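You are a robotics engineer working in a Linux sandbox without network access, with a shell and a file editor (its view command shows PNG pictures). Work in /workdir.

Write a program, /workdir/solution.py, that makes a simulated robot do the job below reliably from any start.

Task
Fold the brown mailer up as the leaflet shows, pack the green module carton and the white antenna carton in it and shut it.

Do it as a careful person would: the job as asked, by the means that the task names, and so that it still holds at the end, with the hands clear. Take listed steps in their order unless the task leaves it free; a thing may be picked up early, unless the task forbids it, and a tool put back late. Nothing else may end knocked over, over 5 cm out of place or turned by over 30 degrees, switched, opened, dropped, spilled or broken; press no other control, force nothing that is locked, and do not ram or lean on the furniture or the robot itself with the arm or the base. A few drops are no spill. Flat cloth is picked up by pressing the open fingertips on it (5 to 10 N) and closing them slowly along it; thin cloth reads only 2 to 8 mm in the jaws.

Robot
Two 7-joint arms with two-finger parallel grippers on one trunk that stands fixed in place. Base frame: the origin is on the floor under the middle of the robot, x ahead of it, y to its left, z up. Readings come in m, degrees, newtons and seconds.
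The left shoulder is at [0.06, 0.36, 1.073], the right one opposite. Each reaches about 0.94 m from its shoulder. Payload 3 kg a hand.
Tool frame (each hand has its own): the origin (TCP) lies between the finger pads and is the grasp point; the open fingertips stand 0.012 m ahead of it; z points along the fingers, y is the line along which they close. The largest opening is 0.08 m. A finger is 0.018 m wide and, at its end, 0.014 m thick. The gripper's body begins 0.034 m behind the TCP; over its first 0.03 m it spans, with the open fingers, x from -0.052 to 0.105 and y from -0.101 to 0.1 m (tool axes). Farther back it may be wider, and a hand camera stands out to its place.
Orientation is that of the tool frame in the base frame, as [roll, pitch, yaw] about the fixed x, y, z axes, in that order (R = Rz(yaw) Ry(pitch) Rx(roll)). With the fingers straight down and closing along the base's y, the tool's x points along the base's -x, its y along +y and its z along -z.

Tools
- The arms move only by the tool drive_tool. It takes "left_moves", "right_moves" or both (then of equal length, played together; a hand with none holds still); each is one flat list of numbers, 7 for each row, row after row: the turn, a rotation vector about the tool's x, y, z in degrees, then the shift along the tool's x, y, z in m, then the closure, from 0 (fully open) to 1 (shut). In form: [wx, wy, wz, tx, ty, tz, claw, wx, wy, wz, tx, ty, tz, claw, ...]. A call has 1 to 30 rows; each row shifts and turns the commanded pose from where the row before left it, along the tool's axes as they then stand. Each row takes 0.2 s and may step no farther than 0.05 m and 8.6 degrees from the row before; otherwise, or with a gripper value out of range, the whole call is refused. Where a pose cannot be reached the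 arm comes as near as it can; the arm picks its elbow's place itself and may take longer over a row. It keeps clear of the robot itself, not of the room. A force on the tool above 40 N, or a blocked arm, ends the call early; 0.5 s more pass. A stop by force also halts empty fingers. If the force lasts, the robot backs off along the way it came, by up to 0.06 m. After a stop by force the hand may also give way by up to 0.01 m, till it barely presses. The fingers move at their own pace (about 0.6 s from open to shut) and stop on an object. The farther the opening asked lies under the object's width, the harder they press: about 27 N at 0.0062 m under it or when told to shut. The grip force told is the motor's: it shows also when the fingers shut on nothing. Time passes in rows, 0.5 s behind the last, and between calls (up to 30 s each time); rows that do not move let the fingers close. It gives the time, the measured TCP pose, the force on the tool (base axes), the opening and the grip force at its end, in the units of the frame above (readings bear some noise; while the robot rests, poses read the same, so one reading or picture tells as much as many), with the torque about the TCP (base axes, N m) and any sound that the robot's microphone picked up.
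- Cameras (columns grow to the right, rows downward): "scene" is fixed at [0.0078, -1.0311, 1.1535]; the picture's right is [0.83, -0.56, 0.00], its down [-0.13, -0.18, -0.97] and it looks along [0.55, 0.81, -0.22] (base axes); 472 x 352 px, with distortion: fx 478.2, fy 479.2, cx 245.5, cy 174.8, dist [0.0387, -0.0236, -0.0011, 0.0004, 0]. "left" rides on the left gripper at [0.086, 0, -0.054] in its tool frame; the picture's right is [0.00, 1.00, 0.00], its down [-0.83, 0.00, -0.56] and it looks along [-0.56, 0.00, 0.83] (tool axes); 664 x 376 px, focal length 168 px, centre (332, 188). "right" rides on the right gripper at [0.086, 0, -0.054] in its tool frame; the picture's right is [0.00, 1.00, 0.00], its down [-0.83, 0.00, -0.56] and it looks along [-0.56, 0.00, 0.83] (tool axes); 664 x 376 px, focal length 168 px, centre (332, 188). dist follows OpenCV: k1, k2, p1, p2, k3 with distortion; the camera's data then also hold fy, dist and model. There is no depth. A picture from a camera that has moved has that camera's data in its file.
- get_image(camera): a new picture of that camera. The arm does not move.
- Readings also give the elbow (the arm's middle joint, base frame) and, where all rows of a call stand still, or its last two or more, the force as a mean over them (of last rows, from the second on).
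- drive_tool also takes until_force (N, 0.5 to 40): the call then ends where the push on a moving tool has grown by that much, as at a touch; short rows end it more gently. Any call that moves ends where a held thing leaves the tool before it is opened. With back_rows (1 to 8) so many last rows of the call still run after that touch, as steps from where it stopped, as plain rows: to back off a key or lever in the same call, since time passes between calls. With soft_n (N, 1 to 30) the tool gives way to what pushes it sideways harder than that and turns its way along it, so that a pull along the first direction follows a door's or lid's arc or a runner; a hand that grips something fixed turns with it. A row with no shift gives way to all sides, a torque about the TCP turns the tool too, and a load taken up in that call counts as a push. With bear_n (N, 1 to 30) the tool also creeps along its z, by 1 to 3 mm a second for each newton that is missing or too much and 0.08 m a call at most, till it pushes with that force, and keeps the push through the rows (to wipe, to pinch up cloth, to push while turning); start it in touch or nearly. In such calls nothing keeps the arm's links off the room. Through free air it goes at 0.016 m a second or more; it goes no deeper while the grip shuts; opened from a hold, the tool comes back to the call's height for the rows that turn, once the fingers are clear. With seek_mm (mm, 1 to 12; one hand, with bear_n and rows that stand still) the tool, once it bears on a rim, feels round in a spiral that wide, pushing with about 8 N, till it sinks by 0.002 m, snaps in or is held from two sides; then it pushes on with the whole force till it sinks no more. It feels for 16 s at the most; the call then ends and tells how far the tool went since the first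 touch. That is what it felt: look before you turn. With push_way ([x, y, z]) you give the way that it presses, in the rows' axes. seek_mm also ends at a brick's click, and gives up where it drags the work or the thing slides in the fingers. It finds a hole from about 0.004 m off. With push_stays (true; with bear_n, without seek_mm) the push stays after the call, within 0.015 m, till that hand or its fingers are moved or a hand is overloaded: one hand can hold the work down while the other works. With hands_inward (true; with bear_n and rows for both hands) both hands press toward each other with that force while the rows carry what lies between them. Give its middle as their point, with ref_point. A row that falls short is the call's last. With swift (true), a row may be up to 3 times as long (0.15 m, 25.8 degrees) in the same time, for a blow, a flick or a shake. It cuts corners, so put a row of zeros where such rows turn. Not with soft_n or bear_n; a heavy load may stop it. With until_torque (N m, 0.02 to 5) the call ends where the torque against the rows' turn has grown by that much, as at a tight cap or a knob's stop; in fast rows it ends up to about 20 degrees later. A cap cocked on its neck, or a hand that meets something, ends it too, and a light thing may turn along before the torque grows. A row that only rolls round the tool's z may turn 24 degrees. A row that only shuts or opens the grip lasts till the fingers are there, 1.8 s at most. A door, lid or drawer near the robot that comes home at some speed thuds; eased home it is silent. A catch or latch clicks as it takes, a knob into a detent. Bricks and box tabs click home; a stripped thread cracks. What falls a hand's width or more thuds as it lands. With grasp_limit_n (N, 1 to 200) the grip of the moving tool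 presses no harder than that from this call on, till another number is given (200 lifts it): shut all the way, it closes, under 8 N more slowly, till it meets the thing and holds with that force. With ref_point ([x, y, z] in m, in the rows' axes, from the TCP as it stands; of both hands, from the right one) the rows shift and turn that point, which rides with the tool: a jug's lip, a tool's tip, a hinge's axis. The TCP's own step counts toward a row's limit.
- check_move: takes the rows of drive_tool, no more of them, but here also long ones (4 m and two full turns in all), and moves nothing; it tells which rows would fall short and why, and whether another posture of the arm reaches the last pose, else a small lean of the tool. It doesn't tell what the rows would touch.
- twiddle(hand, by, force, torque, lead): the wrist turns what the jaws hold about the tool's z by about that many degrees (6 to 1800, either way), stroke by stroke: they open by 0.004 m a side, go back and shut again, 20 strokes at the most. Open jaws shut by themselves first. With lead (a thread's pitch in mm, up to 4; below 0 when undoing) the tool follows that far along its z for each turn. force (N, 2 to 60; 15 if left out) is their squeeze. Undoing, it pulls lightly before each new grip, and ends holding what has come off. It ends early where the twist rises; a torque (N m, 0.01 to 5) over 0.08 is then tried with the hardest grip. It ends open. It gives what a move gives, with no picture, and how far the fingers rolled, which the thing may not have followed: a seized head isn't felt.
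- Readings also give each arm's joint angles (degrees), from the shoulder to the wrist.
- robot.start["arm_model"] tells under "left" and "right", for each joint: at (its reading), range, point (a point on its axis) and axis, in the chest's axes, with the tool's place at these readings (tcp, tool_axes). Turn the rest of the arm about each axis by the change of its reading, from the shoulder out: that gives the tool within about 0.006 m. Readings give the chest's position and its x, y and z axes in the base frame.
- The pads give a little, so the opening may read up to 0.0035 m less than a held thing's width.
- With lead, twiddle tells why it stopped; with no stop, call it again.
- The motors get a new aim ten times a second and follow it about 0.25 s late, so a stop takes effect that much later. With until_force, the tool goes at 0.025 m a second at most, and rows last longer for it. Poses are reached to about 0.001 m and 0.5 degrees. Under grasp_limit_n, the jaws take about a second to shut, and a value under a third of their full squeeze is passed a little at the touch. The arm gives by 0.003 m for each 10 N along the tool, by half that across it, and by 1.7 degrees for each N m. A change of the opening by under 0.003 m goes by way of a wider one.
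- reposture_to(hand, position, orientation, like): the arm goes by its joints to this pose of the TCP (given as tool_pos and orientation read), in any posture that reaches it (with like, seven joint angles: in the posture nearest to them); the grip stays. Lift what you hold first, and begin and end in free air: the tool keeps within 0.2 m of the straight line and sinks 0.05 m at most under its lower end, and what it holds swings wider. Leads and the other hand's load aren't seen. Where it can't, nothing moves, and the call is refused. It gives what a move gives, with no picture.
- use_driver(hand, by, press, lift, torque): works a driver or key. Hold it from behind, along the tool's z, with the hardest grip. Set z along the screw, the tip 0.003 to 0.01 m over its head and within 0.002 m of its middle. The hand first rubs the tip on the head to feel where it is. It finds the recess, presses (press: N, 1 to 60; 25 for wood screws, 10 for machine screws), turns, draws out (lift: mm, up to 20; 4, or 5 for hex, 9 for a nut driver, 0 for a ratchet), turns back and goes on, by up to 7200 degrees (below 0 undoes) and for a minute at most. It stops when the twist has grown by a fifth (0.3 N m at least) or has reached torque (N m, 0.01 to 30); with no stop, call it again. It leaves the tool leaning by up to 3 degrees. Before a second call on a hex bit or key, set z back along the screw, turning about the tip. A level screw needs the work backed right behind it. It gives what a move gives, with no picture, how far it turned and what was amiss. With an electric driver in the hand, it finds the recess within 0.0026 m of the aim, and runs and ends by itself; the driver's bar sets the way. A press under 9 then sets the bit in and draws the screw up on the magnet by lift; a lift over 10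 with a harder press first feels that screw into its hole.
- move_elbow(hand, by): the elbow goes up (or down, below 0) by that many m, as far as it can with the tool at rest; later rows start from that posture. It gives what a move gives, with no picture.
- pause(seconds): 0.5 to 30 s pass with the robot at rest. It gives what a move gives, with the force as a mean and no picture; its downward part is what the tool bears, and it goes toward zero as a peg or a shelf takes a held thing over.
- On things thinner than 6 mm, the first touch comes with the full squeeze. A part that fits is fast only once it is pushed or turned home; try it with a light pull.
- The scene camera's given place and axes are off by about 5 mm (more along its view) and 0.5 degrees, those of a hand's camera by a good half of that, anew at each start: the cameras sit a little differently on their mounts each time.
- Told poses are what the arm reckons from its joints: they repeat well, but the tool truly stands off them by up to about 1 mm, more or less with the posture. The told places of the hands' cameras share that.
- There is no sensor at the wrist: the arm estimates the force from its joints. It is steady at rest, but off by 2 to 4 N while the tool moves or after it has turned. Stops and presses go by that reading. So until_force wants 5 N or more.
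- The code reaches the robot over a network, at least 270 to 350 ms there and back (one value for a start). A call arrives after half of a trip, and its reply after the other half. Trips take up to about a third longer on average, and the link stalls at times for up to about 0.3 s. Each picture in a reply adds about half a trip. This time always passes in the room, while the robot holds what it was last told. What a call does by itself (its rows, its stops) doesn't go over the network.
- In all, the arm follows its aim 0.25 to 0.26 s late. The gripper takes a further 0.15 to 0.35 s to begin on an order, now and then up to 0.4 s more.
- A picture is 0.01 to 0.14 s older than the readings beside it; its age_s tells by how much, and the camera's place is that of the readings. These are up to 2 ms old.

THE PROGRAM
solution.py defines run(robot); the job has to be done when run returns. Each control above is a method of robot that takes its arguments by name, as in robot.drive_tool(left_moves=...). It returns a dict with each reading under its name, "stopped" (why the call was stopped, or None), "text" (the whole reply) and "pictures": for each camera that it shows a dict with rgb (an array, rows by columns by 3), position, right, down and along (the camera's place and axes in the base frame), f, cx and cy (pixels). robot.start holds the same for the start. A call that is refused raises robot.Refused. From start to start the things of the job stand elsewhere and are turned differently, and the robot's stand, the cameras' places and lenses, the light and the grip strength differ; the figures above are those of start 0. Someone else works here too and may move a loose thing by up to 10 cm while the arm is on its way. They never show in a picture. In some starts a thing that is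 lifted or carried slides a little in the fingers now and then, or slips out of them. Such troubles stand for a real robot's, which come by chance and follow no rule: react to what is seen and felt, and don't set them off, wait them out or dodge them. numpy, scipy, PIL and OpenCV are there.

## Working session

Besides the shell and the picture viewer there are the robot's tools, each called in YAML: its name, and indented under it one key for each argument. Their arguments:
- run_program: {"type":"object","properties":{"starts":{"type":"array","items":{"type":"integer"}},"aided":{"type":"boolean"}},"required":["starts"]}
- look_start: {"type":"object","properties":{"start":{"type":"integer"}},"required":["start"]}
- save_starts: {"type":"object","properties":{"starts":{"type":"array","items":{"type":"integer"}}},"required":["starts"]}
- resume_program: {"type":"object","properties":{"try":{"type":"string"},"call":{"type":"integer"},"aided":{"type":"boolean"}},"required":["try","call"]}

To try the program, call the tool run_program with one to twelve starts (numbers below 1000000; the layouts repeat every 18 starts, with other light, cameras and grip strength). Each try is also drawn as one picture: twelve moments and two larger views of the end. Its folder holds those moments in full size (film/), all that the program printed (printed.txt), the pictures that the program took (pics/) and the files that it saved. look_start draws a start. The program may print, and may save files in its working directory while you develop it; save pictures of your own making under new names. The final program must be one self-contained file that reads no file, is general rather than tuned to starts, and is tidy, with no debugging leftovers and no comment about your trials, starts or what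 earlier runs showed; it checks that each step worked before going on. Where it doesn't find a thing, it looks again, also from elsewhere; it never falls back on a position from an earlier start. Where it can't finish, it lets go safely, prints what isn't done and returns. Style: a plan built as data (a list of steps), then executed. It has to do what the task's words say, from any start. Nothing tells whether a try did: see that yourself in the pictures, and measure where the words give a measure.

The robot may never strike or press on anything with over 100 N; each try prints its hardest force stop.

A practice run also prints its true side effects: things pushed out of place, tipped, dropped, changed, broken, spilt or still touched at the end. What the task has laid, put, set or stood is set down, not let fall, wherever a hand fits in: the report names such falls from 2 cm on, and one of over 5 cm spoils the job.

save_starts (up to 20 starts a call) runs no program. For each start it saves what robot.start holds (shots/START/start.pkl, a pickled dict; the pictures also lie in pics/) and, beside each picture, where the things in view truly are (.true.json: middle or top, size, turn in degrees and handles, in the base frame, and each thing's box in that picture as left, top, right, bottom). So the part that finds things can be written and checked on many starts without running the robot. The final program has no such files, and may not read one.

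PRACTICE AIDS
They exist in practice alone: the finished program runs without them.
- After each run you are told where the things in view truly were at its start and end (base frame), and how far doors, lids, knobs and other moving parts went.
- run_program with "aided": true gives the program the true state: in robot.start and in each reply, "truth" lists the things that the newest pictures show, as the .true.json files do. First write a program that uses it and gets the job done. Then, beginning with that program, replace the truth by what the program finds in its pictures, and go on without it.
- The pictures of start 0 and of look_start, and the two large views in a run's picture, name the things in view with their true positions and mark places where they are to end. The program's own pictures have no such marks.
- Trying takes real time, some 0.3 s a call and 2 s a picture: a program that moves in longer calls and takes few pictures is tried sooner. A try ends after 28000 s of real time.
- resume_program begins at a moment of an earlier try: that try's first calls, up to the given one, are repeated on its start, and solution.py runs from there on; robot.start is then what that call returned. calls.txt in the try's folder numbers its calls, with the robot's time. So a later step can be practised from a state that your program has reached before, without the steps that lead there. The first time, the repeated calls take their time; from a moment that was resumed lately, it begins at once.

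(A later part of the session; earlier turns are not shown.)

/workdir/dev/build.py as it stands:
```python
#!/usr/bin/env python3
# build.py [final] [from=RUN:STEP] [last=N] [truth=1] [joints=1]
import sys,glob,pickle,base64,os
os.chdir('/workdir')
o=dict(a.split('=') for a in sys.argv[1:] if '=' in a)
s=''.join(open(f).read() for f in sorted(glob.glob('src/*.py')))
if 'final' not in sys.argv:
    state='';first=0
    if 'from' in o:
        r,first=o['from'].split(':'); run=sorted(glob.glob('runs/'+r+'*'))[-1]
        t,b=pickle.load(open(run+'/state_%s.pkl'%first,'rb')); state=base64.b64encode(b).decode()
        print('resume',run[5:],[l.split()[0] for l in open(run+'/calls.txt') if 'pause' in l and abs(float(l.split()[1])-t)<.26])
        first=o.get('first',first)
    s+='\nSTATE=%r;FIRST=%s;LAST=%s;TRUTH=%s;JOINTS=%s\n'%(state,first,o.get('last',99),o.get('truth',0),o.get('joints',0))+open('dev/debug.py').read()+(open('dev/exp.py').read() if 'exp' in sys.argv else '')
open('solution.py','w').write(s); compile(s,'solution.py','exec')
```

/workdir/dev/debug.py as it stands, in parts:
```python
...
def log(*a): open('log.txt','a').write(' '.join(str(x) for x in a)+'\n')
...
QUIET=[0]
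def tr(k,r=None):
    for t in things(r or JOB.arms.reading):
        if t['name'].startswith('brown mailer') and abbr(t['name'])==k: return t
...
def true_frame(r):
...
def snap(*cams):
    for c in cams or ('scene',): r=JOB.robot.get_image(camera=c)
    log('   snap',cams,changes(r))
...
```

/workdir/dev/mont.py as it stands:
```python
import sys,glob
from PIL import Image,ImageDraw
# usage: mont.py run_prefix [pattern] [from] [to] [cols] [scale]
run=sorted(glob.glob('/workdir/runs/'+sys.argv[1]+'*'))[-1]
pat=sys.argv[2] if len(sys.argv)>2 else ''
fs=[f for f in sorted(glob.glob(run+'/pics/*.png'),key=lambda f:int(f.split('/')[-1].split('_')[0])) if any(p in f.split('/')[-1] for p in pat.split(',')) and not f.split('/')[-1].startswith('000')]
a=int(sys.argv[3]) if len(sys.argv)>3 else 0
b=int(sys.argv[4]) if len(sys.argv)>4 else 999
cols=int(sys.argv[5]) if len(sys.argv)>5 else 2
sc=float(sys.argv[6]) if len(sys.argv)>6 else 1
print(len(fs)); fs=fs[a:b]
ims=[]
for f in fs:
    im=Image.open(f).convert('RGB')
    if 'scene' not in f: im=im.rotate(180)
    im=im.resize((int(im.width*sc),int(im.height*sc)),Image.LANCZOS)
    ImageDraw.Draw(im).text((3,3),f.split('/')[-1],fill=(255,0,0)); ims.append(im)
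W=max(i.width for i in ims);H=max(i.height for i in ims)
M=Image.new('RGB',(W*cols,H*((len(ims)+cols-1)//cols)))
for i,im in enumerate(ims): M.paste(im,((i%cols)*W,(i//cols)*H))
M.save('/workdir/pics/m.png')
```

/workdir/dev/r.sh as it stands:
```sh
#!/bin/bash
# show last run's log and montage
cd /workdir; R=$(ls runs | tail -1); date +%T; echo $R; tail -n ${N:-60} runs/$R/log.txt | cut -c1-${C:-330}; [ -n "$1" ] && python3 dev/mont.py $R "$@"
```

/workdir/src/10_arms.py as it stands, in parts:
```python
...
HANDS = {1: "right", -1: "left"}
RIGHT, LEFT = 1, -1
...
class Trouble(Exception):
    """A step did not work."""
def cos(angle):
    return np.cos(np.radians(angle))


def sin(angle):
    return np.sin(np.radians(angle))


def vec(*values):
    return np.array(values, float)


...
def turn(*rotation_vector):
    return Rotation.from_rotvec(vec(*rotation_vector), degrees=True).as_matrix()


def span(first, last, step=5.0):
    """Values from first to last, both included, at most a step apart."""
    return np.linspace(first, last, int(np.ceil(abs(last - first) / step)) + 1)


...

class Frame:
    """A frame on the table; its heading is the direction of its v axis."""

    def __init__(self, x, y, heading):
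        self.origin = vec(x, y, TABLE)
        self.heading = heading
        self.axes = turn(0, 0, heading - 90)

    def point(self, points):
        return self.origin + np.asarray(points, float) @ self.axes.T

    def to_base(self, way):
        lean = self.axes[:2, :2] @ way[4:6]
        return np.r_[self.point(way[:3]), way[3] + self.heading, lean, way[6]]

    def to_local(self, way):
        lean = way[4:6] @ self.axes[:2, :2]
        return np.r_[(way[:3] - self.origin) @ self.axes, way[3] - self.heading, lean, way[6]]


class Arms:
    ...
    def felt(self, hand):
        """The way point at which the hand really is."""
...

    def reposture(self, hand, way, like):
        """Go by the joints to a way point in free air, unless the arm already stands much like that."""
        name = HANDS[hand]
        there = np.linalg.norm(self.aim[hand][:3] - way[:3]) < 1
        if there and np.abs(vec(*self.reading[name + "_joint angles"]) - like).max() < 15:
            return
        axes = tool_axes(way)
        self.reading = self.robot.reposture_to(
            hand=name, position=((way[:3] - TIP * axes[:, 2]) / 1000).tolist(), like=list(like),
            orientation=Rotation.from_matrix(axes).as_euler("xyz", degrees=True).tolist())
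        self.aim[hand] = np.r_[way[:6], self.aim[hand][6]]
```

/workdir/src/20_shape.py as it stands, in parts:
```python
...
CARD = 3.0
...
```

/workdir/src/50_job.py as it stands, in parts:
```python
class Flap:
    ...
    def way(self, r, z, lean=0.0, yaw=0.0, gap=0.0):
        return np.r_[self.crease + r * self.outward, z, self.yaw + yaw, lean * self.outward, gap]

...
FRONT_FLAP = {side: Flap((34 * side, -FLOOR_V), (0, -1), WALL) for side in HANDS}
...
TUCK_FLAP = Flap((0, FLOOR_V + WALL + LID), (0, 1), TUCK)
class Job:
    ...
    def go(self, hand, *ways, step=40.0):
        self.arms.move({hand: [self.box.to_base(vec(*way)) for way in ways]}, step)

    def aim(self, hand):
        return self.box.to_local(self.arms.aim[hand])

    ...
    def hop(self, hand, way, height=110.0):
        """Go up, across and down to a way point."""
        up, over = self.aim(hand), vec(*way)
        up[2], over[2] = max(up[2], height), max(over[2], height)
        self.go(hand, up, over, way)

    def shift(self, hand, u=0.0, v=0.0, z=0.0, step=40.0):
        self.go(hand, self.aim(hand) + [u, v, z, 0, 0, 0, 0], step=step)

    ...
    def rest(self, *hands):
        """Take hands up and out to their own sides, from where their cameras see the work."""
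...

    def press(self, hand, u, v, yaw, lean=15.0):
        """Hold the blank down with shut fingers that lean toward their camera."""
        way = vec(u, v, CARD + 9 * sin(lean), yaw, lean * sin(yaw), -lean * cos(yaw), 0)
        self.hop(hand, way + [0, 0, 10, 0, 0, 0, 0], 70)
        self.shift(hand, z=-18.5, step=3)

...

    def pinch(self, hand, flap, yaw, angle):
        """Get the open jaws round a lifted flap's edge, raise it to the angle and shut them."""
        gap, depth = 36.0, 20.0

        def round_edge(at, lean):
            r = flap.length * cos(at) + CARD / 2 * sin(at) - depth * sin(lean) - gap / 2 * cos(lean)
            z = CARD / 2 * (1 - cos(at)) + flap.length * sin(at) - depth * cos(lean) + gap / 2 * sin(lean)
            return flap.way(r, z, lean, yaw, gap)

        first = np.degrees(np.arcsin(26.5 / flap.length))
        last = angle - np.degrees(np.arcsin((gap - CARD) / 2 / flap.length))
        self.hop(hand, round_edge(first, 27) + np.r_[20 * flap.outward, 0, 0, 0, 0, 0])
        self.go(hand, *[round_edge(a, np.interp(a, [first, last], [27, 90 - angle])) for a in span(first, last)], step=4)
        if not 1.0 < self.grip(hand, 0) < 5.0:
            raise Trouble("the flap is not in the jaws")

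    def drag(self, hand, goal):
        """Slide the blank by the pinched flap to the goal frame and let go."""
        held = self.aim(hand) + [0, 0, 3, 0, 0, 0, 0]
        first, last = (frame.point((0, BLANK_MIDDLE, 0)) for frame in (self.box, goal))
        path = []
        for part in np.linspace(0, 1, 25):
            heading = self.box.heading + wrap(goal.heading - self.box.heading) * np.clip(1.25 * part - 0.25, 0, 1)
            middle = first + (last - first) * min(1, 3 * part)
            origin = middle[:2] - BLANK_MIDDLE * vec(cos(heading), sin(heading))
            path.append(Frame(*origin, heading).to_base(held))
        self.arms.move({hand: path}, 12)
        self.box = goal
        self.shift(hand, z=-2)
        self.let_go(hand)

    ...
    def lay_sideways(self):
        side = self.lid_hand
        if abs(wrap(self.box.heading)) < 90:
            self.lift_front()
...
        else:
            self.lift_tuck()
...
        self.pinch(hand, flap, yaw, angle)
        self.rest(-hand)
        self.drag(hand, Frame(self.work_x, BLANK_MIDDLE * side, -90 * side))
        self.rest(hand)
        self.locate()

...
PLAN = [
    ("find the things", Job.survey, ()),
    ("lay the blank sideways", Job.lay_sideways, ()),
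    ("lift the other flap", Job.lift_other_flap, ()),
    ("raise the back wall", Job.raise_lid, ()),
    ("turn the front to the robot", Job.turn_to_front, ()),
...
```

resume_program:
  try: "018_start0"
  call: 7
  aided: true

```text
start 0: the program ran to its end; ended at 222 s after 156 calls; force stops 1, the hardest at 40 N; side effects: trial box is still touched; picture: runs/028_start0/film.png
truly, at the start (base frame, m): brown mailer middle [0.443, 0.05, 0.741], turned -77.0 degrees; green module carton middle [0.665, 0.307, 0.749], turned -151.0 degrees; brown mailer inside top [0.447, 0.051, 0.743], turned -77.0 degrees; white antenna carton middle [0.76, -0.343, 0.749], turned 175.0 degrees; brown mailer left lid wing middle [0.597, 0.201, 0.741], turned to 0.0 degrees (shut 90.0, open 0.0); brown mailer left back ear middle [0.503, 0.19, 0.741], turned to 0.0 degrees (shut 90.0, open 0.0); green test plug middle [0.609, -0.61, 0.746], turned 90.0 degrees; green test plug middle [0.609, -0.57, 0.746], turned 90.0 degrees; brown mailer lid middle [0.622, 0.093, 0.741], turned to -0.0 degrees (shut 90.0, open 0.0); brown mailer back wall middle [0.533, 0.072, 0.741], turned to -0.0 degrees (shut 90.0, open 0.0); brown mailer left outer wall middle [0.413, 0.176, 0.741], turned to 0.0 degrees (shut 90.0, open 0.0); yellow test plug middle [0.609, -0.55, 0.746], turned 90.0 degrees; brown mailer left wall top middle [0.404, 0.21, 0.741], turned to 0.0 degrees (shut 90.0, open 0.0); brown mailer left inner wall middle [0.396, 0.244, 0.741], turned to 0.0 degrees (shut 90.0, open 0.0); brown mailer tuck flap middle [0.708, 0.113, 0.741], turned to -0.0 degrees (shut 90.0, open 0.0); yellow test plug middle [0.609, -0.51, 0.746], turned 90.0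 degrees
truly, at the end (base frame, m): brown mailer middle [0.453, 0.049, 0.741], turned -76.0 degrees; brown mailer inside top [0.457, 0.05, 0.743], turned -76.0 degrees; white antenna carton middle [0.76, -0.343, 0.749], turned 175.0 degrees; brown mailer front wall middle [0.363, 0.026, 0.742], turned to 0.1 degrees (shut 90.0, open 0.0); brown mailer back wall middle [0.543, 0.072, 0.742], turned to 0.0 degrees (shut 90.0, open 0.0); brown mailer right front ear middle [0.394, -0.092, 0.742], turned to 0.0 degrees (shut 90.0, open 0.0); brown mailer right outer wall middle [0.485, -0.077, 0.742], turned to 0.0 degrees (shut 90.0, open 0.0); brown mailer right back ear middle [0.572, -0.047, 0.742], turned to 0.0 degrees (shut 90.0, open 0.0); brown mailer right wall top middle [0.493, -0.111, 0.742], turned to -0.0 degrees (shut 90.0, open 0.0); brown mailer left outer wall middle [0.421, 0.175, 0.742], turned to 0.0 degrees (shut 90.0, open 0.0); brown mailer left front ear middle [0.334, 0.145, 0.742], turned to 0.0 degrees (shut 90.0, open 0.0); brown mailer lid middle [0.632, 0.094, 0.742], turned to -0.0 degrees (shut 90.0, open 0.0); brown mailer left back ear middle [0.512, 0.19, 0.742], turned to 0.2 degrees (shut 90.0, open 0.0); brown mailer right inner wall middle [0.502, -0.144, 0.742], turned to -0.0 degrees (shut 90.0, open 0.0); brown mailer right lid wing middle [0.66, -0.013, 0.742], turned to 0.0 degrees (shut 90.0, open 0.0); brown mailer left wall top middle [0.413, 0.209, 0.742], turned to -0.0 degrees (shut 90.0, open 0.0)
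truly, parts that move: brown mailer left lid wing turns from 90 (shut) to 0 (open) degrees: 0 at the start, 0 to 0 on the way, 0 at the end; brown mailer left back ear turns from 90 (shut) to 0 (open) degrees: 0 at the start, 0 to 0.2 on the way, 0.2 at the end; brown mailer lid turns from 90 (shut) to 0 (open) degrees: -0 at the start, -0.1 to -0 on the way, -0 at the end; brown mailer back wall turns from 90 (shut) to 0 (open) degrees: -0 at the start, -0 to 0.1 on the way, 0 at the end; brown mailer left outer wall turns from 90 (shut) to 0 (open) degrees: 0 at the start, 0 to 0.1 on the way, 0 at the end; brown mailer left wall top turns from 90 (shut) to 0 (open) degrees: 0 at the start, 0 to 0 on the way, -0 at the end; brown mailer left inner wall turns from 90 (shut) to 0 (open) degrees: 0 at the start, 0 to 0 on the way, -0 at the end; brown mailer tuck flap turns from 90 (shut) to 0 (open) degrees: -0 at the start, -0 to -0 on the way, -0 at the end
```

```bash
cd /workdir; N=60 dev/r.sh
```

```text
01:54:58
028_start0
STEP 1 exp () 11.5
   snap ('right',) G=(665,307,749,-151,0) W=(760,-343,749,175,0) box=(443,50,742,13,0)
table 0.4999999999999554
A 4 0 0 0 0 met 0.4 zc 0.2 zf -0.2 z 9.5 err [-4.3 -1.7] fw 8.7 tilt 0 z 9.5 err [-4.1 -1.7] fw 8.7 tilt 0
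A 4 0 0 0 -0.6 met 0.1 zc -0.1 zf -0.2 z 8.9 err [-5.2 -2. ] fw 8.3 tilt 0 z 8.9 err [-5.1 -2. ] fw 8.3 tilt 0
B 4 2 0 0 0 met 0.6 zc -0.0 zf 0.1 z 8.8 err [-5.2 -2.2] fw 7.9 tilt 0 z 9.6 err [-5.1 -1.4] fw 8.5 tilt 0
B 4 2 0 0 -0.6 met 0.1 zc -0.1 zf 0.1 z 9.0 err [-5.2 -1.9] fw 8.4 tilt 0 z 9.0 err [-5.  -1.9] fw 8.4 tilt 0
D 3 2 0 0 0 met 0.2 zc 0.2 zf -0.3 z 9.5 err [-4.4 -1.7] fw 8.8 tilt 0 z 9.8 err [-4.2 -1.4] fw 8.8 tilt 0
E 6 2 0 0 0 met 0.0 zc -0.4 zf 0.1 z 9.1 err [-5.7 -1.5] fw 8.2 tilt 0 z 9.2 err [-5.6 -1.4] fw 8.2 tilt 0
G 4 2 -4 0 0 met 0.5 zc -0.2 zf -0.0 z 8.7 err [-5.2 -2.1] fw 7.9 tilt 0 z 8.7 err [-5.  -2.1] fw 7.9 tilt 0
G 4 0 -4 0 0 met 0.1 zc 0.2 zf -0.1 z 9.2 err [-5.3 -2. ] fw 8.7 tilt 0 z 9.2 err [-5.2 -2. ] fw 8.7 tilt 0
G 4 2 -8 0 0 met 0.5 zc 0.2 zf -0.2 z 9.5 err [-5.  -1.7] fw 8.9 tilt 0 z 9.5 err [-5.  -1.7] fw 8.9 tilt 0
H 4 2 -2 30 0 met -0.5 zc -0.0 zf 0.2 z 9.4 err [-3.7 -1.6] fw 8.7 tilt 0 z 9.4 err [-3.6 -1.6] fw 8.7 tilt 0
I 4 2 2 0 0 met 0.1 zc -0.2 zf -0.2 z 9.5 err [-4.8 -1.3] fw 8.7 tilt 0 z 9.5 err [-4.6 -1.3] fw 8.7 tilt 0
FAIL Trouble('stopped in row 3 (left hand): the force on the tool passed its limit at 40 N (the readings are from after the stop); the commanded pose is now the measured one') [[29, 38, 4, 113, 22, 50, -150], [19, 28, 24, 143, -44, 16, 70]]
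   snap ('left', 'right', 'scene') box=(453,49,741,14,0)
```

```bash
cd /workdir; tail -12 runs/028*/calls.txt | cut -c1-200
```

```text
152 210.5 s drive_tool
153 211.9 s drive_tool
154 213.5 s drive_tool
155 214.7 s drive_tool
156 215.7 s drive_tool
157 216.7 s drive_tool
158 217.7 s drive_tool
159 218.9 s drive_tool
160 220.4 s drive_tool
161 220.7 s get_image
162 221.1 s get_image
163 221.6 s get_image
```

```bash
cd /workdir; cat > dev/exp.py <<'E'
def F(s,h): return vec(*s.arms.reading[HANDS[h]+'_force'])@s.box.axes
def exp(s):
    hand=RIGHT; flap=FRONT_FLAP[1]; L=flap.length; QUIET[0]=1
    s.hop(hand, flap.way(L - 20, 9)); s.go(hand, flap.way(L - 20, 0.5), step=1.2)
    table = s.felt(hand)[2] - CARD + 0.2
    s.go(hand, flap.way(L - 20, 8), flap.way(L + 15, 8), flap.way(L + 15, 3), step=8)
    snap('right'); log('table',table)
    for i,(bite,dwell,dz,fast) in enumerate([(1,2,0,0),(1.5,2,0,0),(2,2,0,0),(2.5,2,0,0),(3,2,0,0),(2.5,2,.7,0),(2.5,2,1.4,0),(2.5,2,2,0),(2.5,0,.7,0),(2.5,0,1.4,0),(2.5,2,0,1),(2.5,2,.7,1),(2.5,2,1.4,1),(2,2,0,1)]):
      try:
        s.box=true_frame(s.arms.reading) or s.box
        if i%5==0:
            if s.aim(LEFT)[2]<20: s.shift(LEFT,z=15)
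            s.hop(LEFT,(24,20,17.1,180,0,27,0),70); s.shift(LEFT,z=-16,step=2)
        off=9; z0=table; lean=-2
        W=lambda r,z: flap.way(r+off,z+.3,lean,0)
        s.go(hand,W(L+8,12),W(L+5,4),step=8)
        z=z0+.6; s.go(hand,W(L+5,z),step=.8)
        for r in np.arange(L+3,L-8,-1):
            z += 0.6 * (z0+.3 - s.felt(hand)[2]); z=max(z,z0-.8)
            s.go(hand,W(r,z),step=1.5)
            met=(s.felt(hand)[:2]-flap.crease)@flap.outward-off
            if met-r>1.3: break
        if dz: s.go(hand,W(met+2,z),W(met+2,z+dz),W(met+2,z+dz),W(met-1,z+dz),step=2)
        z+=dz
        zf=s.felt(hand)[2]-z0-.3
        ws=[W(met-bite,z)]*(1+dwell)+([] if fast else [W(met-bite,z+2),W(met-bite-.3,z+6)])+[W(met-bite-1,z+12)]
        s.go(hand,*ws,step=20)
        f=s.felt(hand); e=f-s.aim(hand)
        log(bite,dwell,dz,fast,'met %.1f zf %.1f'%(met-L,zf),'z %.1f err'%(f[2]-z0-.3),e[1:3],'fw',tr('fw')['now'],F(s,1),F(s,-1))
        s.go(hand,W(met+8,z+11))
      except Trouble as e: log(e); s.shift(hand,v=-10)
PLAN[1:]=[('exp',exp,())]
E
python3 dev/build.py from=018:1 exp
```

```text
resume 018_start0 ['7']
```

resume_program:
  try: "018_start0"
  call: 7
  aided: true

```text
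start 0: the program ran to its end; ended at 155 s after 93 calls; force stops 0; side effects: trial box is still touched; picture: runs/029_start0/film.png
truly, at the start (base frame, m): brown mailer middle [0.443, 0.05, 0.741], turned -77.0 degrees; green module carton middle [0.665, 0.307, 0.749], turned -151.0 degrees; brown mailer inside top [0.447, 0.051, 0.743], turned -77.0 degrees; white antenna carton middle [0.76, -0.343, 0.749], turned 175.0 degrees; brown mailer left lid wing middle [0.597, 0.201, 0.741], turned to 0.0 degrees (shut 90.0, open 0.0); brown mailer left back ear middle [0.503, 0.19, 0.741], turned to 0.0 degrees (shut 90.0, open 0.0); green test plug middle [0.609, -0.61, 0.746], turned 90.0 degrees; green test plug middle [0.609, -0.57, 0.746], turned 90.0 degrees; brown mailer lid middle [0.622, 0.093, 0.741], turned to -0.0 degrees (shut 90.0, open 0.0); brown mailer back wall middle [0.533, 0.072, 0.741], turned to -0.0 degrees (shut 90.0, open 0.0); brown mailer left outer wall middle [0.413, 0.176, 0.741], turned to 0.0 degrees (shut 90.0, open 0.0); yellow test plug middle [0.609, -0.55, 0.746], turned 90.0 degrees; brown mailer left wall top middle [0.404, 0.21, 0.741], turned to 0.0 degrees (shut 90.0, open 0.0); brown mailer left inner wall middle [0.396, 0.244, 0.741], turned to 0.0 degrees (shut 90.0, open 0.0); brown mailer tuck flap middle [0.708, 0.113, 0.741], turned to -0.0 degrees (shut 90.0, open 0.0); yellow test plug middle [0.609, -0.51, 0.746], turned 90.0 degrees
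truly, at the end (base frame, m): brown mailer middle [0.444, 0.049, 0.741], turned -77.0 degrees; green module carton middle [0.665, 0.307, 0.749], turned -151.0 degrees; brown mailer inside top [0.448, 0.05, 0.743], turned -77.0 degrees; white antenna carton middle [0.76, -0.343, 0.749], turned 175.0 degrees; brown mailer front wall middle [0.354, 0.028, 0.742], turned to 0.0 degrees (shut 90.0, open 0.0); brown mailer back wall middle [0.535, 0.071, 0.741], turned to 0.0 degrees (shut 90.0, open 0.0); brown mailer right outer wall middle [0.474, -0.077, 0.741], turned to 0.0 degrees (shut 90.0, open 0.0); brown mailer right front ear middle [0.383, -0.091, 0.742], turned to 0.0 degrees (shut 90.0, open 0.0); brown mailer right back ear middle [0.562, -0.048, 0.741], turned to 0.0 degrees (shut 90.0, open 0.0); brown mailer right wall top middle [0.483, -0.111, 0.742], turned to -0.0 degrees (shut 90.0, open 0.0); brown mailer left outer wall middle [0.414, 0.176, 0.742], turned to 0.0 degrees (shut 90.0, open 0.0); brown mailer lid middle [0.623, 0.092, 0.742], turned to -0.0 degrees (shut 90.0, open 0.0); brown mailer left back ear middle [0.505, 0.19, 0.742], turned to 0.0 degrees (shut 90.0, open 0.0); brown mailer left front ear middle [0.326, 0.147, 0.742], turned to -0.0 degrees (shut 90.0, open 0.0); brown mailer right inner wall middle [0.491, -0.144, 0.742], turned to -0.0 degrees (shut 90.0, open 0.0); brown mailer right lid wing middle [0.65, -0.015, 0.742], turned to 0.0 degrees (shut 90.0, open 0.0)
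truly, parts that move: brown mailer left lid wing turns from 90 (shut) to 0 (open) degrees: 0 at the start, 0 to 0 on the way, 0 at the end; brown mailer left back ear turns from 90 (shut) to 0 (open) degrees: 0 at the start, 0 to 0 on the way, 0 at the end; brown mailer lid turns from 90 (shut) to 0 (open) degrees: -0 at the start, -0 to -0 on the way, -0 at the end; brown mailer back wall turns from 90 (shut) to 0 (open) degrees: -0 at the start, -0 to -0 on the way, 0 at the end; brown mailer left outer wall turns from 90 (shut) to 0 (open) degrees: 0 at the start, 0 to 0 on the way, 0 at the end; brown mailer left wall top turns from 90 (shut) to 0 (open) degrees: 0 at the start, 0 to 0 on the way, -0 at the end; brown mailer left inner wall turns from 90 (shut) to 0 (open) degrees: 0 at the start, 0 to 0 on the way, -0 at the end; brown mailer tuck flap turns from 90 (shut) to 0 (open) degrees: -0 at the start, -0 to -0 on the way, -0 at the end
```

```bash
cd /workdir; N=60 dev/r.sh
```

```text
01:59:40
029_start0
STEP 1 exp () 11.5
   snap ('right',) G=(665,307,749,-151,0) W=(760,-343,749,175,0) box=(443,50,742,13,0)
table 0.5000182770405226
1 2 0 0 met 4.5 zf -0.2 z 12.5 err [-0.7  0.1] fw 0.0 [ 1.5 -0.1 -1.5] [-6.5 -2.  15. ]
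1.5 2 0 0 met 4.7 zf -0.3 z 11.9 err [-0.7 -0.4] fw 0.0 [ 1.8 -0.5 -0.5] [-6.5 -0.8 15.5]
2 2 0 0 met 4.6 zf 0.0 z 12.3 err [-0.7  0.1] fw 0.0 [ 1.   0.5 -1.3] [-4.2 -0.7 14.2]
2.5 2 0 0 met 3.9 zf 0.2 z 12.5 err [-1.4  0.8] fw 0.0 [ 2.5  0.4 -2.3] [-4.6 -1.6 14.8]
3 2 0 0 met 4.5 zf 0.3 z 12.4 err [-1.7  0.6] fw 0.0 [ 2.1 -0.6 -2.5] [-4.4 -1.  15.1]
2.5 2 0.7 0 met 4.9 zf 1.3 z 13.0 err [-1.8  0.5] fw 0.0 [ 1.9 -0.3 -1.6] [-5.  -1.6 15.6]
2.5 2 1.4 0 met 5.1 zf 2.5 z 14.1 err [-1.2  0.9] fw 0.0 [ 3.4 -0.1 -1.4] [-5.8 -1.5 14.7]
2.5 2 2 0 met 5.7 zf 2.6 z 14.5 err [-2.6  1.2] fw 0.0 [ 3.3  1.6 -2. ] [-5.3 -1.3 14.6]
2.5 0 0.7 0 met 5.5 zf 1.5 z 13.3 err [-3.1  1.2] fw 0.0 [ 1.7 -1.1 -2.8] [-5.3 -1.1 15.4]
2.5 0 1.4 0 met 6.3 zf 2.0 z 14.4 err [-2.8  1.8] fw 0.0 [ 1.9  1.7 -1.9] [-5.2 -1.3 17.2]
2.5 2 0 1 met 6.2 zf 0.9 z 12.6 err [-3.5  1.2] fw 0.0 [ 1.4  0.4 -2.4] [-7.  -2.7 15.5]
2.5 2 0.7 1 met 6.2 zf 1.6 z 13.5 err [-3.6  1.6] fw 0.0 [ 1.5 -0.2 -1.9] [-6.2 -2.4 15.7]
2.5 2 1.4 1 met 6.3 zf 2.0 z 14.0 err [-3.7  1.4] fw 0.0 [ 1.2  0.5 -2. ] [-5.  -1.6 14.6]
2 2 0 1 met 6.3 zf 0.5 z 12.8 err [-3.9  1.6] fw 0.0 [ 2.8  0.6 -2.3] [-4.4 -1.1 14.8]
STEP 2 end () 154.8
```

```bash
cd /workdir; cat > dev/exp.py <<'E'
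def F(s,h): return vec(*s.arms.reading[HANDS[h]+'_force'])@s.box.axes
def sync(s,h): s.arms.aim[h]=np.r_[s.arms.felt(h)[:3],s.arms.aim[h][3:]]
def exp(s):
    hand=RIGHT; flap=FRONT_FLAP[1]; L=flap.length; QUIET[0]=1
    s.hop(hand, flap.way(L - 20, 9)); s.go(hand, flap.way(L - 20, 0.5), step=1.2)
    table = s.felt(hand)[2] - CARD + 0.2
    s.go(hand, flap.way(L - 20, 8), flap.way(L + 15, 8), flap.way(L + 15, 3), step=8)
    snap('right'); log('table',table)
    for i,(bite,dz,fast) in enumerate([(1,0,0),(1.5,0,0),(2,0,0),(2.5,0,0),(3,0,0),(2.5,.7,0),(2.5,1.4,0),(2.5,2,0),(2.5,0,1),(2.5,1.4,1),(4,0,1)]):
      try:
        s.box=true_frame(s.arms.reading) or s.box
        if i%5==0:
            if s.aim(LEFT)[2]<20: s.shift(LEFT,z=15)
            s.hop(LEFT,(24,20,17.1,180,0,27,0),70); sync(s,-1); s.go(LEFT,(24,20,1,180,0,27,0),step=2)
        off=9; z0=table; lean=-2
        W=lambda r,z: flap.way(r+off,z+.3,lean,0)
        s.go(hand,W(L+8,12),W(L+5,4),step=8); sync(s,1)
        z0+=dz
        z=z0+.6; s.go(hand,W(L+5,z),step=.8); o=[]
        for r in np.r_[np.arange(L+3,L-bite+.1,-1),L-bite]:
            z += 0.6 * (z0+.3 - s.felt(hand)[2]); z=max(z,z0-.8)
            s.go(hand,W(r,z),step=1.5)
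            met=(s.felt(hand)[:2]-flap.crease)@flap.outward-off
            o+=['%.1f/%.0f,%.0f'%(met-r,*F(s,1)[1:])]
        zf=s.felt(hand)[2]-z0-.3
        ws=([] if fast else [W(r,z+2),W(r-.3,z+6)])+[W(r-1,z+12)]
        s.go(hand,*ws,step=20)
        f=s.felt(hand); e=f-s.aim(hand)
        log(bite,dz,fast,*o,'zf %.1f'%(zf),'z %.1f err'%(f[2]-z0-.3),e[1:3],'fw',tr('fw')['now'],F(s,1),F(s,-1))
        s.go(hand,W(met+8,z+11))
      except Trouble as e: log(e); s.shift(hand,v=-10)
PLAN[1:]=[('exp',exp,())]
E
python3 dev/build.py from=018:1 exp
```

```text
resume 018_start0 ['7']
```

resume_program:
  try: "018_start0"
  call: 7
  aided: true

```text
start 0: the program ran to its end; ended at 175 s after 133 calls; force stops 0; side effects: trial box is still touched; picture: runs/030_start0/film.png
truly, at the start (base frame, m): brown mailer middle [0.443, 0.05, 0.741], turned -77.0 degrees; green module carton middle [0.665, 0.307, 0.749], turned -151.0 degrees; brown mailer inside top [0.447, 0.051, 0.743], turned -77.0 degrees; white antenna carton middle [0.76, -0.343, 0.749], turned 175.0 degrees; brown mailer left lid wing middle [0.597, 0.201, 0.741], turned to 0.0 degrees (shut 90.0, open 0.0); brown mailer left back ear middle [0.503, 0.19, 0.741], turned to 0.0 degrees (shut 90.0, open 0.0); green test plug middle [0.609, -0.61, 0.746], turned 90.0 degrees; green test plug middle [0.609, -0.57, 0.746], turned 90.0 degrees; brown mailer lid middle [0.622, 0.093, 0.741], turned to -0.0 degrees (shut 90.0, open 0.0); brown mailer back wall middle [0.533, 0.072, 0.741], turned to -0.0 degrees (shut 90.0, open 0.0); brown mailer left outer wall middle [0.413, 0.176, 0.741], turned to 0.0 degrees (shut 90.0, open 0.0); yellow test plug middle [0.609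, -0.55, 0.746], turned 90.0 degrees; brown mailer left wall top middle [0.404, 0.21, 0.741], turned to 0.0 degrees (shut 90.0, open 0.0); brown mailer left inner wall middle [0.396, 0.244, 0.741], turned to 0.0 degrees (shut 90.0, open 0.0); brown mailer tuck flap middle [0.708, 0.113, 0.741], turned to -0.0 degrees (shut 90.0, open 0.0); yellow test plug middle [0.609, -0.51, 0.746], turned 90.0 degrees
truly, at the end (base frame, m): brown mailer middle [0.448, 0.05, 0.741], turned -76.0 degrees; green module carton middle [0.665, 0.307, 0.749], turned -151.0 degrees; brown mailer inside top [0.452, 0.051, 0.743], turned -76.0 degrees; white antenna carton middle [0.76, -0.343, 0.749], turned 175.0 degrees; brown mailer front wall middle [0.358, 0.027, 0.741], turned to 0.0 degrees (shut 90.0, open 0.0); brown mailer back wall middle [0.538, 0.072, 0.741], turned to 0.0 degrees (shut 90.0, open 0.0); brown mailer right front ear middle [0.388, -0.091, 0.742], turned to 0.0 degrees (shut 90.0, open 0.0); brown mailer right outer wall middle [0.479, -0.076, 0.742], turned to 0.1 degrees (shut 90.0, open 0.0); brown mailer right back ear middle [0.566, -0.047, 0.742], turned to 0.0 degrees (shut 90.0, open 0.0); brown mailer right wall top middle [0.488, -0.11, 0.742], turned to -0.0 degrees (shut 90.0, open 0.0); brown mailer left outer wall middle [0.417, 0.176, 0.742], turned to 0.0 degrees (shut 90.0, open 0.0); brown mailer lid middle [0.627, 0.094, 0.742], turned to -0.0 degrees (shut 90.0, open 0.0); brown mailer left back ear middle [0.507, 0.191, 0.742], turned to 0.1 degrees (shut 90.0, open 0.0); brown mailer left front ear middle [0.329, 0.146, 0.742], turned to 0.0 degrees (shut 90.0, open 0.0); brown mailer right inner wall middle [0.496, -0.144, 0.742],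 turned to -0.0 degrees (shut 90.0, open 0.0); brown mailer right lid wing middle [0.655, -0.013, 0.742], turned to 0.0 degrees (shut 90.0, open 0.0)
truly, parts that move: brown mailer left lid wing turns from 90 (shut) to 0 (open) degrees: 0 at the start, 0 to 0 on the way, 0 at the end; brown mailer left back ear turns from 90 (shut) to 0 (open) degrees: 0 at the start, 0 to 0.1 on the way, 0.1 at the end; brown mailer lid turns from 90 (shut) to 0 (open) degrees: -0 at the start, -0 to -0 on the way, -0 at the end; brown mailer back wall turns from 90 (shut) to 0 (open) degrees: -0 at the start, -0 to -0 on the way, 0 at the end; brown mailer left outer wall turns from 90 (shut) to 0 (open) degrees: 0 at the start, 0 to 0.1 on the way, 0 at the end; brown mailer left wall top turns from 90 (shut) to 0 (open) degrees: 0 at the start, 0 to 0 on the way, -0 at the end; brown mailer left inner wall turns from 90 (shut) to 0 (open) degrees: 0 at the start, 0 to 0 on the way, -0 at the end; brown mailer tuck flap turns from 90 (shut) to 0 (open) degrees: -0 at the start, -0 to -0 on the way, -0 at the end
```

```bash
cd /workdir; N=60 dev/r.sh
```

```text
02:04:00
030_start0
STEP 1 exp () 11.5
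   snap ('right',) G=(665,307,749,-151,0) W=(760,-343,749,175,0) box=(443,50,742,13,0)
table 0.4999999999999554
1 0 0 -0.4/-0,-1 -0.7/-0,-2 -0.5/-2,-2 0.4/-4,-1 1.4/-5,-1 zf -0.2 z 12.3 err [ 0.6 -0.2] fw 1.2 [ 2.7 -0.7 -2.6] [-4.5 -1.4 15. ]
1.5 0 0 -0.1/-1,1 -0.5/0,-0 -0.4/-3,-0 0.6/-2,-1 1.5/-6,0 1.9/-10,1 zf -0.4 z 10.4 err [-2.  -2.2] fw 9.7 [ 3.3 -6.6 -3.4] [-4.2 -1.  14.5]
2 0 0 0.2/-3,1 -0.2/-1,-0 -0.5/-0,-1 0.5/0,-2 1.2/-2,0 2.3/-7,2 zf -0.3 z 11.6 err [0.2 0.2] fw 0.3 [ 3.2 -0.  -1.4] [-3.7 -0.6 15.3]
2.5 0 0 0.2/-2,0 -0.0/-0,1 -0.1/-1,0 0.9/-1,0 1.1/-3,0 2.0/-6,1 2.4/-8,1 zf -0.3 z 12.4 err [0.  0.1] fw -0.0 [ 2.6 -1.9 -2. ] [-3.2  0.4 15.6]
3 0 0 0.4/-1,-1 -0.0/0,0 -0.1/-0,-0 0.3/-3,-1 1.2/-5,-2 2.1/-7,-0 3.1/-8,1 zf -0.1 z 10.5 err [-2.5 -1.2] fw 9.1 [ 1.5 -7.4 -3.8] [-2.9  1.1 13.3]
2.5 0.7 0 1.2/-0,-1 0.9/-2,0 0.8/-2,-1 0.6/-1,-0 1.2/-3,-1 2.1/-5,-1 2.5/-6,-0 zf 0.3 z 12.5 err [-0.1  0.2] fw -0.0 [ 1.2 -0.4 -1.1] [-5.4 -0.9 15.1]
2.5 1.4 0 0.2/-2,-0 0.2/0,1 0.1/-1,-2 0.4/-0,-0 1.4/-3,-0 2.4/-6,-1 2.9/-6,2 zf -0.5 z 12.1 err [-0.3  0.4] fw -0.0 [ 2.3 -0.9 -1.4] [-5.9 -0.3 15. ]
2.5 2 0 -0.4/1,-2 -0.8/-1,-0 -0.8/-3,0 0.2/-4,-0 1.1/-5,0 2.0/-9,1 2.5/-9,2 zf -0.4 z 12.3 err [ 0.7 -0.2] fw -0.0 [ 2.8  0.  -2.8] [-3.7  1.2 14.5]
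2.5 0 1 -0.7/-1,1 -0.9/-0,-4 0.2/-0,-4 0.4/-13,27 1.4/-8,1 2.3/-8,1 2.7/-9,-2 zf -0.3 z 11.3 err [-2.4 -1.5] fw 9.6 [ 2.2 -7.7 -2.4] [-3.1  2.5 13.1]
2.5 1.4 1 -0.4/-0,1 -0.6/-0,1 -0.6/-1,-1 0.4/-3,-1 1.3/-4,-0 2.3/-8,-1 2.8/-7,2 zf -0.1 z 11.3 err [-2.4 -0.9] fw 9.9 [ 1.1 -6.4 -3.5] [-2.1  3.  12.8]
4 0 1 -0.5/1,-1 -0.8/-1,0 -0.4/-2,2 0.5/-4,2 1.6/-9,2 2.5/-8,3 3.4/-13,4 4.3/-14,3 zf -0.1 z 10.8 err [-3.2 -1. ] fw 9.8 [  0.9 -10.1  -3.1] [-3.4  2.2 16.6]
STEP 2 end () 174.9
```

```bash
cd /workdir; python3 - <<'E'
import re
p='src/10_arms.py'; s=open(p).read()
s=s.replace('''    def reposture(''','''    def settle(self, hand):
        """Take up the drift between the aim and a hand that is in free air."""
        self.aim[hand] = np.r_[self.felt(hand)[:3], self.aim[hand][3:]]

    def reposture(''')
open(p,'w').write(s)
p='src/50_job.py'; s=open(p).read()
s=s.replace('''        self.go(hand, up, over, way)
''','''        self.go(hand, up, over, way)
        self.arms.settle(hand)
''')
a=s.index("    def press("); b=s.index("    def pinch(")
s=s[:a]+'''    def press(self, hand, u, v, yaw, lean=15.0, depth=6.5):
        """Hold the blank down with shut fingers that lean toward their camera."""
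        way = vec(u, v, CARD + 9 * sin(lean), yaw, lean * sin(yaw), -lean * cos(yaw), 0)
        self.hop(hand, raised(way, 8), 70)
        self.go(hand, raised(way, -depth), step=2)

    def lift_edge(self, hand, flap, hold=None, top=52.0):
        """Lift a flat flap by friction on its edge, so that it stays a little off the table."""
        length = flap.length

        def corner(r, z):
            return flap.way(r + 9, z + 0.3, -2)

        def stuck():
            return ((self.felt(hand) - self.aim(hand))[:2]) @ flap.outward

        self.hop(hand, corner(length - 29, 9))
        self.go(hand, corner(length - 29, 0.5), step=1.2)
        table = self.felt(hand)[2] - CARD + 0.2
        self.go(hand, corner(length - 29, 8), corner(length + 7, 8), corner(length + 7, 3), step=8)
        if hold:
            self.press(-hand, *hold)
        z, slack = table + 0.6, 2.0
        self.go(hand, corner(length + 7, z), step=0.8)
        for r in np.arange(length + 5, length - 12, -1.2):
            z = max(z + 0.6 * (table + 0.3 - self.felt(hand)[2]), table - 1)
            self.go(hand, corner(r, z), step=1.5)
            slack = min(slack, stuck())
            if stuck() - slack > 2:
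                break
        else:
            raise Trouble("the flap's edge was not felt")
        offset = r + stuck() - slack - length
        angles = np.r_[0, span(0, top, 9)]
        radii = length - np.interp(angles, [0, 10, 30, 50], [4.5, 5.5, 5.5, 4])
        self.go(hand, *[corner(offset + r * cos(a), z + r * sin(a)) for a, r in zip(angles, radii)], step=20)
        lifted = stuck() - slack > 1.8
        self.shift(hand, *(length * 0.7 * flap.outward), step=8)
        if not lifted:
            raise Trouble("the flap's edge slipped off the fingers")

'''+s[b:]
s=s.replace('''    def drag(self, hand, goal):
        """Slide the blank by the pinched flap to the goal frame and let go."""
''','''    def swing(self, hand, flap, by, step=8.0):
        """Turn a pinched flap about its crease."""
        start = self.aim(hand)
        crease = np.r_[flap.crease, CARD / 2]
        axis = vec(flap.outward[1], -flap.outward[0], 0)
        self.go(hand, *[np.r_[crease + turn(*(a * axis)) @ (start[:3] - crease), start[3],
                              start[4:6] - a * flap.outward, 0] for a in span(0, by)], step=step)

    def drag(self, hand, goal):
        """Slide the blank by the pinched flap to the goal frame and let go."""
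''')
s=s.replace("hand, flap, yaw, angle = -side, FRONT_FLAP[-side], -90 * side, 90","hand, flap, yaw = -side, FRONT_FLAP[-side], -90 * side")
s=s.replace("hand, flap, yaw, angle = side, TUCK_FLAP, 90 * side, 90","hand, flap, yaw = side, TUCK_FLAP, 90 * side")
s=s.replace('''        self.pinch(hand, flap, yaw, angle)
        self.rest(-hand)
''','''        self.pinch(hand, flap, yaw, 62)
        self.rest(-hand)
        self.swing(hand, flap, 28)
''')
open(p,'w').write(s)
p='src/10_arms.py'; s=open(p).read()
s=s.replace('''class Frame:''','''def raised(way, by):
    return vec(*way) + [0, 0, by, 0, 0, 0, 0]


class Frame:''')
open(p,'w').write(s)
E
python3 dev/build.py from=018:1 joints=1
```

```text
resume 018_start0 ['7']
```

resume_program:
  try: "018_start0"
  call: 7
  aided: true

```text
start 0: the program ran to its end; ended at 41 s after 20 calls; force stops 0; side effects: trial box is still touched; picture: runs/031_start0/film.png
truly, at the start (base frame, m): brown mailer middle [0.443, 0.05, 0.741], turned -77.0 degrees; green module carton middle [0.665, 0.307, 0.749], turned -151.0 degrees; brown mailer inside top [0.447, 0.051, 0.743], turned -77.0 degrees; white antenna carton middle [0.76, -0.343, 0.749], turned 175.0 degrees; brown mailer left lid wing middle [0.597, 0.201, 0.741], turned to 0.0 degrees (shut 90.0, open 0.0); brown mailer left back ear middle [0.503, 0.19, 0.741], turned to 0.0 degrees (shut 90.0, open 0.0); green test plug middle [0.609, -0.61, 0.746], turned 90.0 degrees; green test plug middle [0.609, -0.57, 0.746], turned 90.0 degrees; brown mailer lid middle [0.622, 0.093, 0.741], turned to -0.0 degrees (shut 90.0, open 0.0); brown mailer back wall middle [0.533, 0.072, 0.741], turned to -0.0 degrees (shut 90.0,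 open 0.0); brown mailer left outer wall middle [0.413, 0.176, 0.741], turned to 0.0 degrees (shut 90.0, open 0.0); yellow test plug middle [0.609, -0.55, 0.746], turned 90.0 degrees; brown mailer left wall top middle [0.404, 0.21, 0.741], turned to 0.0 degrees (shut 90.0, open 0.0); brown mailer left inner wall middle [0.396, 0.244, 0.741], turned to 0.0 degrees (shut 90.0, open 0.0); brown mailer tuck flap middle [0.708, 0.113, 0.741], turned to -0.0 degrees (shut 90.0, open 0.0); yellow test plug middle [0.609, -0.51, 0.746], turned 90.0 degrees
truly, at the end (base frame, m): brown mailer middle [0.446, 0.051, 0.741], turned -76.0 degrees; brown mailer inside top [0.45, 0.051, 0.743], turned -76.0 degrees; white antenna carton middle [0.76, -0.343, 0.749], turned 175.0 degrees; brown mailer back wall middle [0.536, 0.073, 0.741], turned to 0.0 degrees (shut 90.0, open 0.0); brown mailer front wall middle [0.356, 0.029, 0.743], turned to 2.8 degrees (shut 90.0, open 0.0); brown mailer right outer wall middle [0.476, -0.076, 0.742], turned to 0.3 degrees (shut 90.0, open 0.0); brown mailer right back ear middle [0.564, -0.047, 0.742], turned to 0.0 degrees (shut 90.0, open 0.0); brown mailer right front ear middle [0.386, -0.09, 0.743], turned to 0.0 degrees (shut 90.0, open 0.0); brown mailer right wall top middle [0.485, -0.11, 0.742], turned to -0.0 degrees (shut 90.0, open 0.0); brown mailer left outer wall middle [0.415, 0.177, 0.742], turned to 0.0 degrees (shut 90.0, open 0.0); brown mailer lid middle [0.625, 0.094, 0.742], turned to 0.1 degrees (shut 90.0, open 0.0); brown mailer left back ear middle [0.506, 0.191, 0.742], turned to 0.0 degrees (shut 90.0, open 0.0); brown mailer left front ear middle [0.328, 0.148, 0.743], turned to 0.0 degrees (shut 90.0,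 open 0.0); brown mailer right inner wall middle [0.493, -0.143, 0.742], turned to -0.0 degrees (shut 90.0, open 0.0); brown mailer right lid wing middle [0.652, -0.013, 0.742], turned to 0.0 degrees (shut 90.0, open 0.0); brown mailer left wall top middle [0.407, 0.211, 0.742], turned to -0.0 degrees (shut 90.0, open 0.0)
truly, parts that move: brown mailer left lid wing turns from 90 (shut) to 0 (open) degrees: 0 at the start, 0 to 0 on the way, 0 at the end; brown mailer left back ear turns from 90 (shut) to 0 (open) degrees: 0 at the start, 0 to 0 on the way, 0 at the end; brown mailer lid turns from 90 (shut) to 0 (open) degrees: -0 at the start, -0 to 0.1 on the way, 0.1 at the end; brown mailer back wall turns from 90 (shut) to 0 (open) degrees: -0 at the start, -0 to -0 on the way, 0 at the end; brown mailer left outer wall turns from 90 (shut) to 0 (open) degrees: 0 at the start, 0 to 0 on the way, 0 at the end; brown mailer left wall top turns from 90 (shut) to 0 (open) degrees: 0 at the start, 0 to 0 on the way, -0 at the end; brown mailer left inner wall turns from 90 (shut) to 0 (open) degrees: 0 at the start, 0 to 0 on the way, -0 at the end; brown mailer tuck flap turns from 90 (shut) to 0 (open) degrees: -0 at the start, -0 to -0 on the way, -0 at the end
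```

```bash
cd /workdir; N=70 dev/r.sh | grep -v -E "^[0-9.]+ [RL] -?[0-9]+ -?[0-9]+ [012] .*\| $"
```

```text
02:05:29
031_start0
STEP 1 lay the blank sideways () 11.5
15.7 R 34 -104 9 0 0 2 0 [18, 28, 26, 140, -36, 19, 62] | G=(665,307,749,-151,0) W=(760,-343,749,175,0) box=(443,50,741,13,0)
20.3 R 34 -140 3 0 0 2 0 [21, 27, 24, 145, -40, 16, 68] | 
24.5 L 24 20 15 -180 0 27 0 [29, 36, 4, 115, 22, 50, -151] | 
37.9 R 34 -107 47 0 0 2 0 [12, 22, 33, 143, -30, 23, 58] | box=(446,51,741,14,0) fw=3
39.9 R 34 -151 47 0 0 2 0 [14, 19, 34, 149, -30, 19, 61] | 
FAIL Trouble("the flap's edge slipped off the fingers") [[29, 37, 4, 114, 22, 49, -151], [14, 19, 34, 149, -30, 19, 61]]
   snap ('left', 'right', 'scene') 
```

```bash
cd /workdir; sed -i 's/lean=15.0, depth=6.5/lean=15.0, depth=8.5/; s/\[4.5, 5.5, 5.5, 4\]/[5, 7, 7, 5]/' src/50_job.py; cat > dev/r.sh <<'E'
#!/bin/bash
# show last run's log and montage
cd /workdir; R=$(ls runs | tail -1); echo $(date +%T) $R; grep -v -E "^[0-9.]+ [RL] -?[0-9]+ -?[0-9]+ [012] [^e]*\| $" runs/$R/log.txt | tail -n ${N:-60} | cut -c1-${C:-330}; [ -n "$1" ] && python3 dev/mont.py $R "$@"; true
E
python3 dev/build.py from=018:1 joints=1
```

```text
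resume 018_start0 ['7']
```

resume_program:
  try: "018_start0"
  call: 7
  aided: true

```text
start 0: the program ran to its end; ended at 42 s after 20 calls; force stops 0; side effects: trial box is still touched; picture: runs/032_start0/film.png
truly, at the start (base frame, m): brown mailer middle [0.443, 0.05, 0.741], turned -77.0 degrees; green module carton middle [0.665, 0.307, 0.749], turned -151.0 degrees; brown mailer inside top [0.447, 0.051, 0.743], turned -77.0 degrees; white antenna carton middle [0.76, -0.343, 0.749], turned 175.0 degrees; brown mailer left lid wing middle [0.597, 0.201, 0.741], turned to 0.0 degrees (shut 90.0, open 0.0); brown mailer left back ear middle [0.503, 0.19, 0.741], turned to 0.0 degrees (shut 90.0, open 0.0); green test plug middle [0.609, -0.61, 0.746], turned 90.0 degrees; green test plug middle [0.609, -0.57, 0.746], turned 90.0 degrees; brown mailer lid middle [0.622, 0.093, 0.741], turned to -0.0 degrees (shut 90.0, open 0.0); brown mailer back wall middle [0.533, 0.072, 0.741], turned to -0.0 degrees (shut 90.0, open 0.0); brown mailer left outer wall middle [0.413, 0.176, 0.741], turned to 0.0 degrees (shut 90.0, open 0.0); yellow test plug middle [0.609, -0.55, 0.746], turned 90.0 degrees; brown mailer left wall top middle [0.404, 0.21, 0.741], turned to 0.0 degrees (shut 90.0, open 0.0); brown mailer left inner wall middle [0.396, 0.244, 0.741], turned to 0.0 degrees (shut 90.0, open 0.0); brown mailer tuck flap middle [0.708, 0.113, 0.741], turned to -0.0 degrees (shut 90.0, open 0.0); yellow test plug middle [0.609, -0.51, 0.746], turned 90.0 degrees
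truly, at the end (base frame, m): brown mailer middle [0.446, 0.05, 0.741], turned -76.0 degrees; brown mailer inside top [0.45, 0.051, 0.743], turned -76.0 degrees; white antenna carton middle [0.76, -0.343, 0.749], turned 175.0 degrees; brown mailer back wall middle [0.537, 0.072, 0.741], turned to 0.0 degrees (shut 90.0, open 0.0); brown mailer front wall middle [0.356, 0.029, 0.742], turned to 0.0 degrees (shut 90.0, open 0.0); brown mailer right outer wall middle [0.477, -0.076, 0.741], turned to 0.0 degrees (shut 90.0, open 0.0); brown mailer right back ear middle [0.564, -0.047, 0.742], turned to 0.1 degrees (shut 90.0, open 0.0); brown mailer right front ear middle [0.386, -0.09, 0.742], turned to 0.0 degrees (shut 90.0, open 0.0); brown mailer right wall top middle [0.485, -0.11, 0.742], turned to 0.0 degrees (shut 90.0, open 0.0); brown mailer left outer wall middle [0.416, 0.177, 0.742], turned to 0.3 degrees (shut 90.0, open 0.0); brown mailer lid middle [0.625, 0.094, 0.742], turned to 0.0 degrees (shut 90.0, open 0.0); brown mailer left back ear middle [0.506, 0.191, 0.742], turned to 0.0 degrees (shut 90.0, open 0.0); brown mailer right inner wall middle [0.493, -0.143, 0.742], turned to 0.0 degrees (shut 90.0, open 0.0); brown mailer left front ear middle [0.328, 0.148, 0.742], turned to 0.0 degrees (shut 90.0, open 0.0); brown mailer right lid wing middle [0.652, -0.013, 0.742], turned to 0.0 degrees (shut 90.0, open 0.0); brown mailer left wall top middle [0.407, 0.211, 0.742], turned to 0.0 degrees (shut 90.0, open 0.0)
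truly, parts that move: brown mailer left lid wing turns from 90 (shut) to 0 (open) degrees: 0 at the start, 0 to 0 on the way, 0 at the end; brown mailer left back ear turns from 90 (shut) to 0 (open) degrees: 0 at the start, 0 to 0 on the way, 0 at the end; brown mailer lid turns from 90 (shut) to 0 (open) degrees: -0 at the start, -0 to -0 on the way, 0 at the end; brown mailer back wall turns from 90 (shut) to 0 (open) degrees: -0 at the start, -0 to -0 on the way, 0 at the end; brown mailer left outer wall turns from 90 (shut) to 0 (open) degrees: 0 at the start, 0 to 0.3 on the way, 0.3 at the end; brown mailer left wall top turns from 90 (shut) to 0 (open) degrees: 0 at the start, 0 to 0 on the way, 0 at the end; brown mailer left inner wall turns from 90 (shut) to 0 (open) degrees: 0 at the start, 0 to 0 on the way, -0 at the end; brown mailer tuck flap turns from 90 (shut) to 0 (open) degrees: -0 at the start, -0 to -0 on the way, -0 at the end
```

```bash
cd /workdir; dev/r.sh
```

```text
02:07:19 032_start0
STEP 1 lay the blank sideways () 11.5
15.7 R 34 -104 9 0 0 2 0 [18, 28, 26, 140, -36, 19, 62] | G=(665,307,749,-151,0) W=(760,-343,749,175,0) box=(443,50,741,13,0)
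18.1 R 34 -104 1 0 0 2 0 err [0.2 0.3 2.6] [18, 30, 25, 140, -38, 19, 64] | 
20.3 R 34 -140 3 0 0 2 0 [21, 27, 24, 145, -40, 16, 68] | 
24.5 L 24 20 15 -180 0 27 0 [29, 36, 4, 115, 22, 50, -151] | 
27.1 L 24 20 -1 -180 0 27 0 err [0.7 0.2 8.5] [29, 37, 5, 114, 22, 50, -151] | 
35.7 R 34 -131 1 0 0 2 0 err [-0.  -2.3  0.1] [21, 28, 24, 143, -39, 16, 67] | 
38.1 R 34 -106 46 0 0 2 0 [12, 22, 33, 143, -30, 23, 58] | box=(446,50,741,14,0)
40.2 R 34 -150 46 0 0 2 0 [14, 19, 34, 149, -30, 19, 61] | 
FAIL Trouble("the flap's edge slipped off the fingers") [[29, 37, 4, 114, 22, 49, -151], [14, 19, 34, 149, -30, 19, 61]]
   snap ('left', 'right', 'scene') 
```

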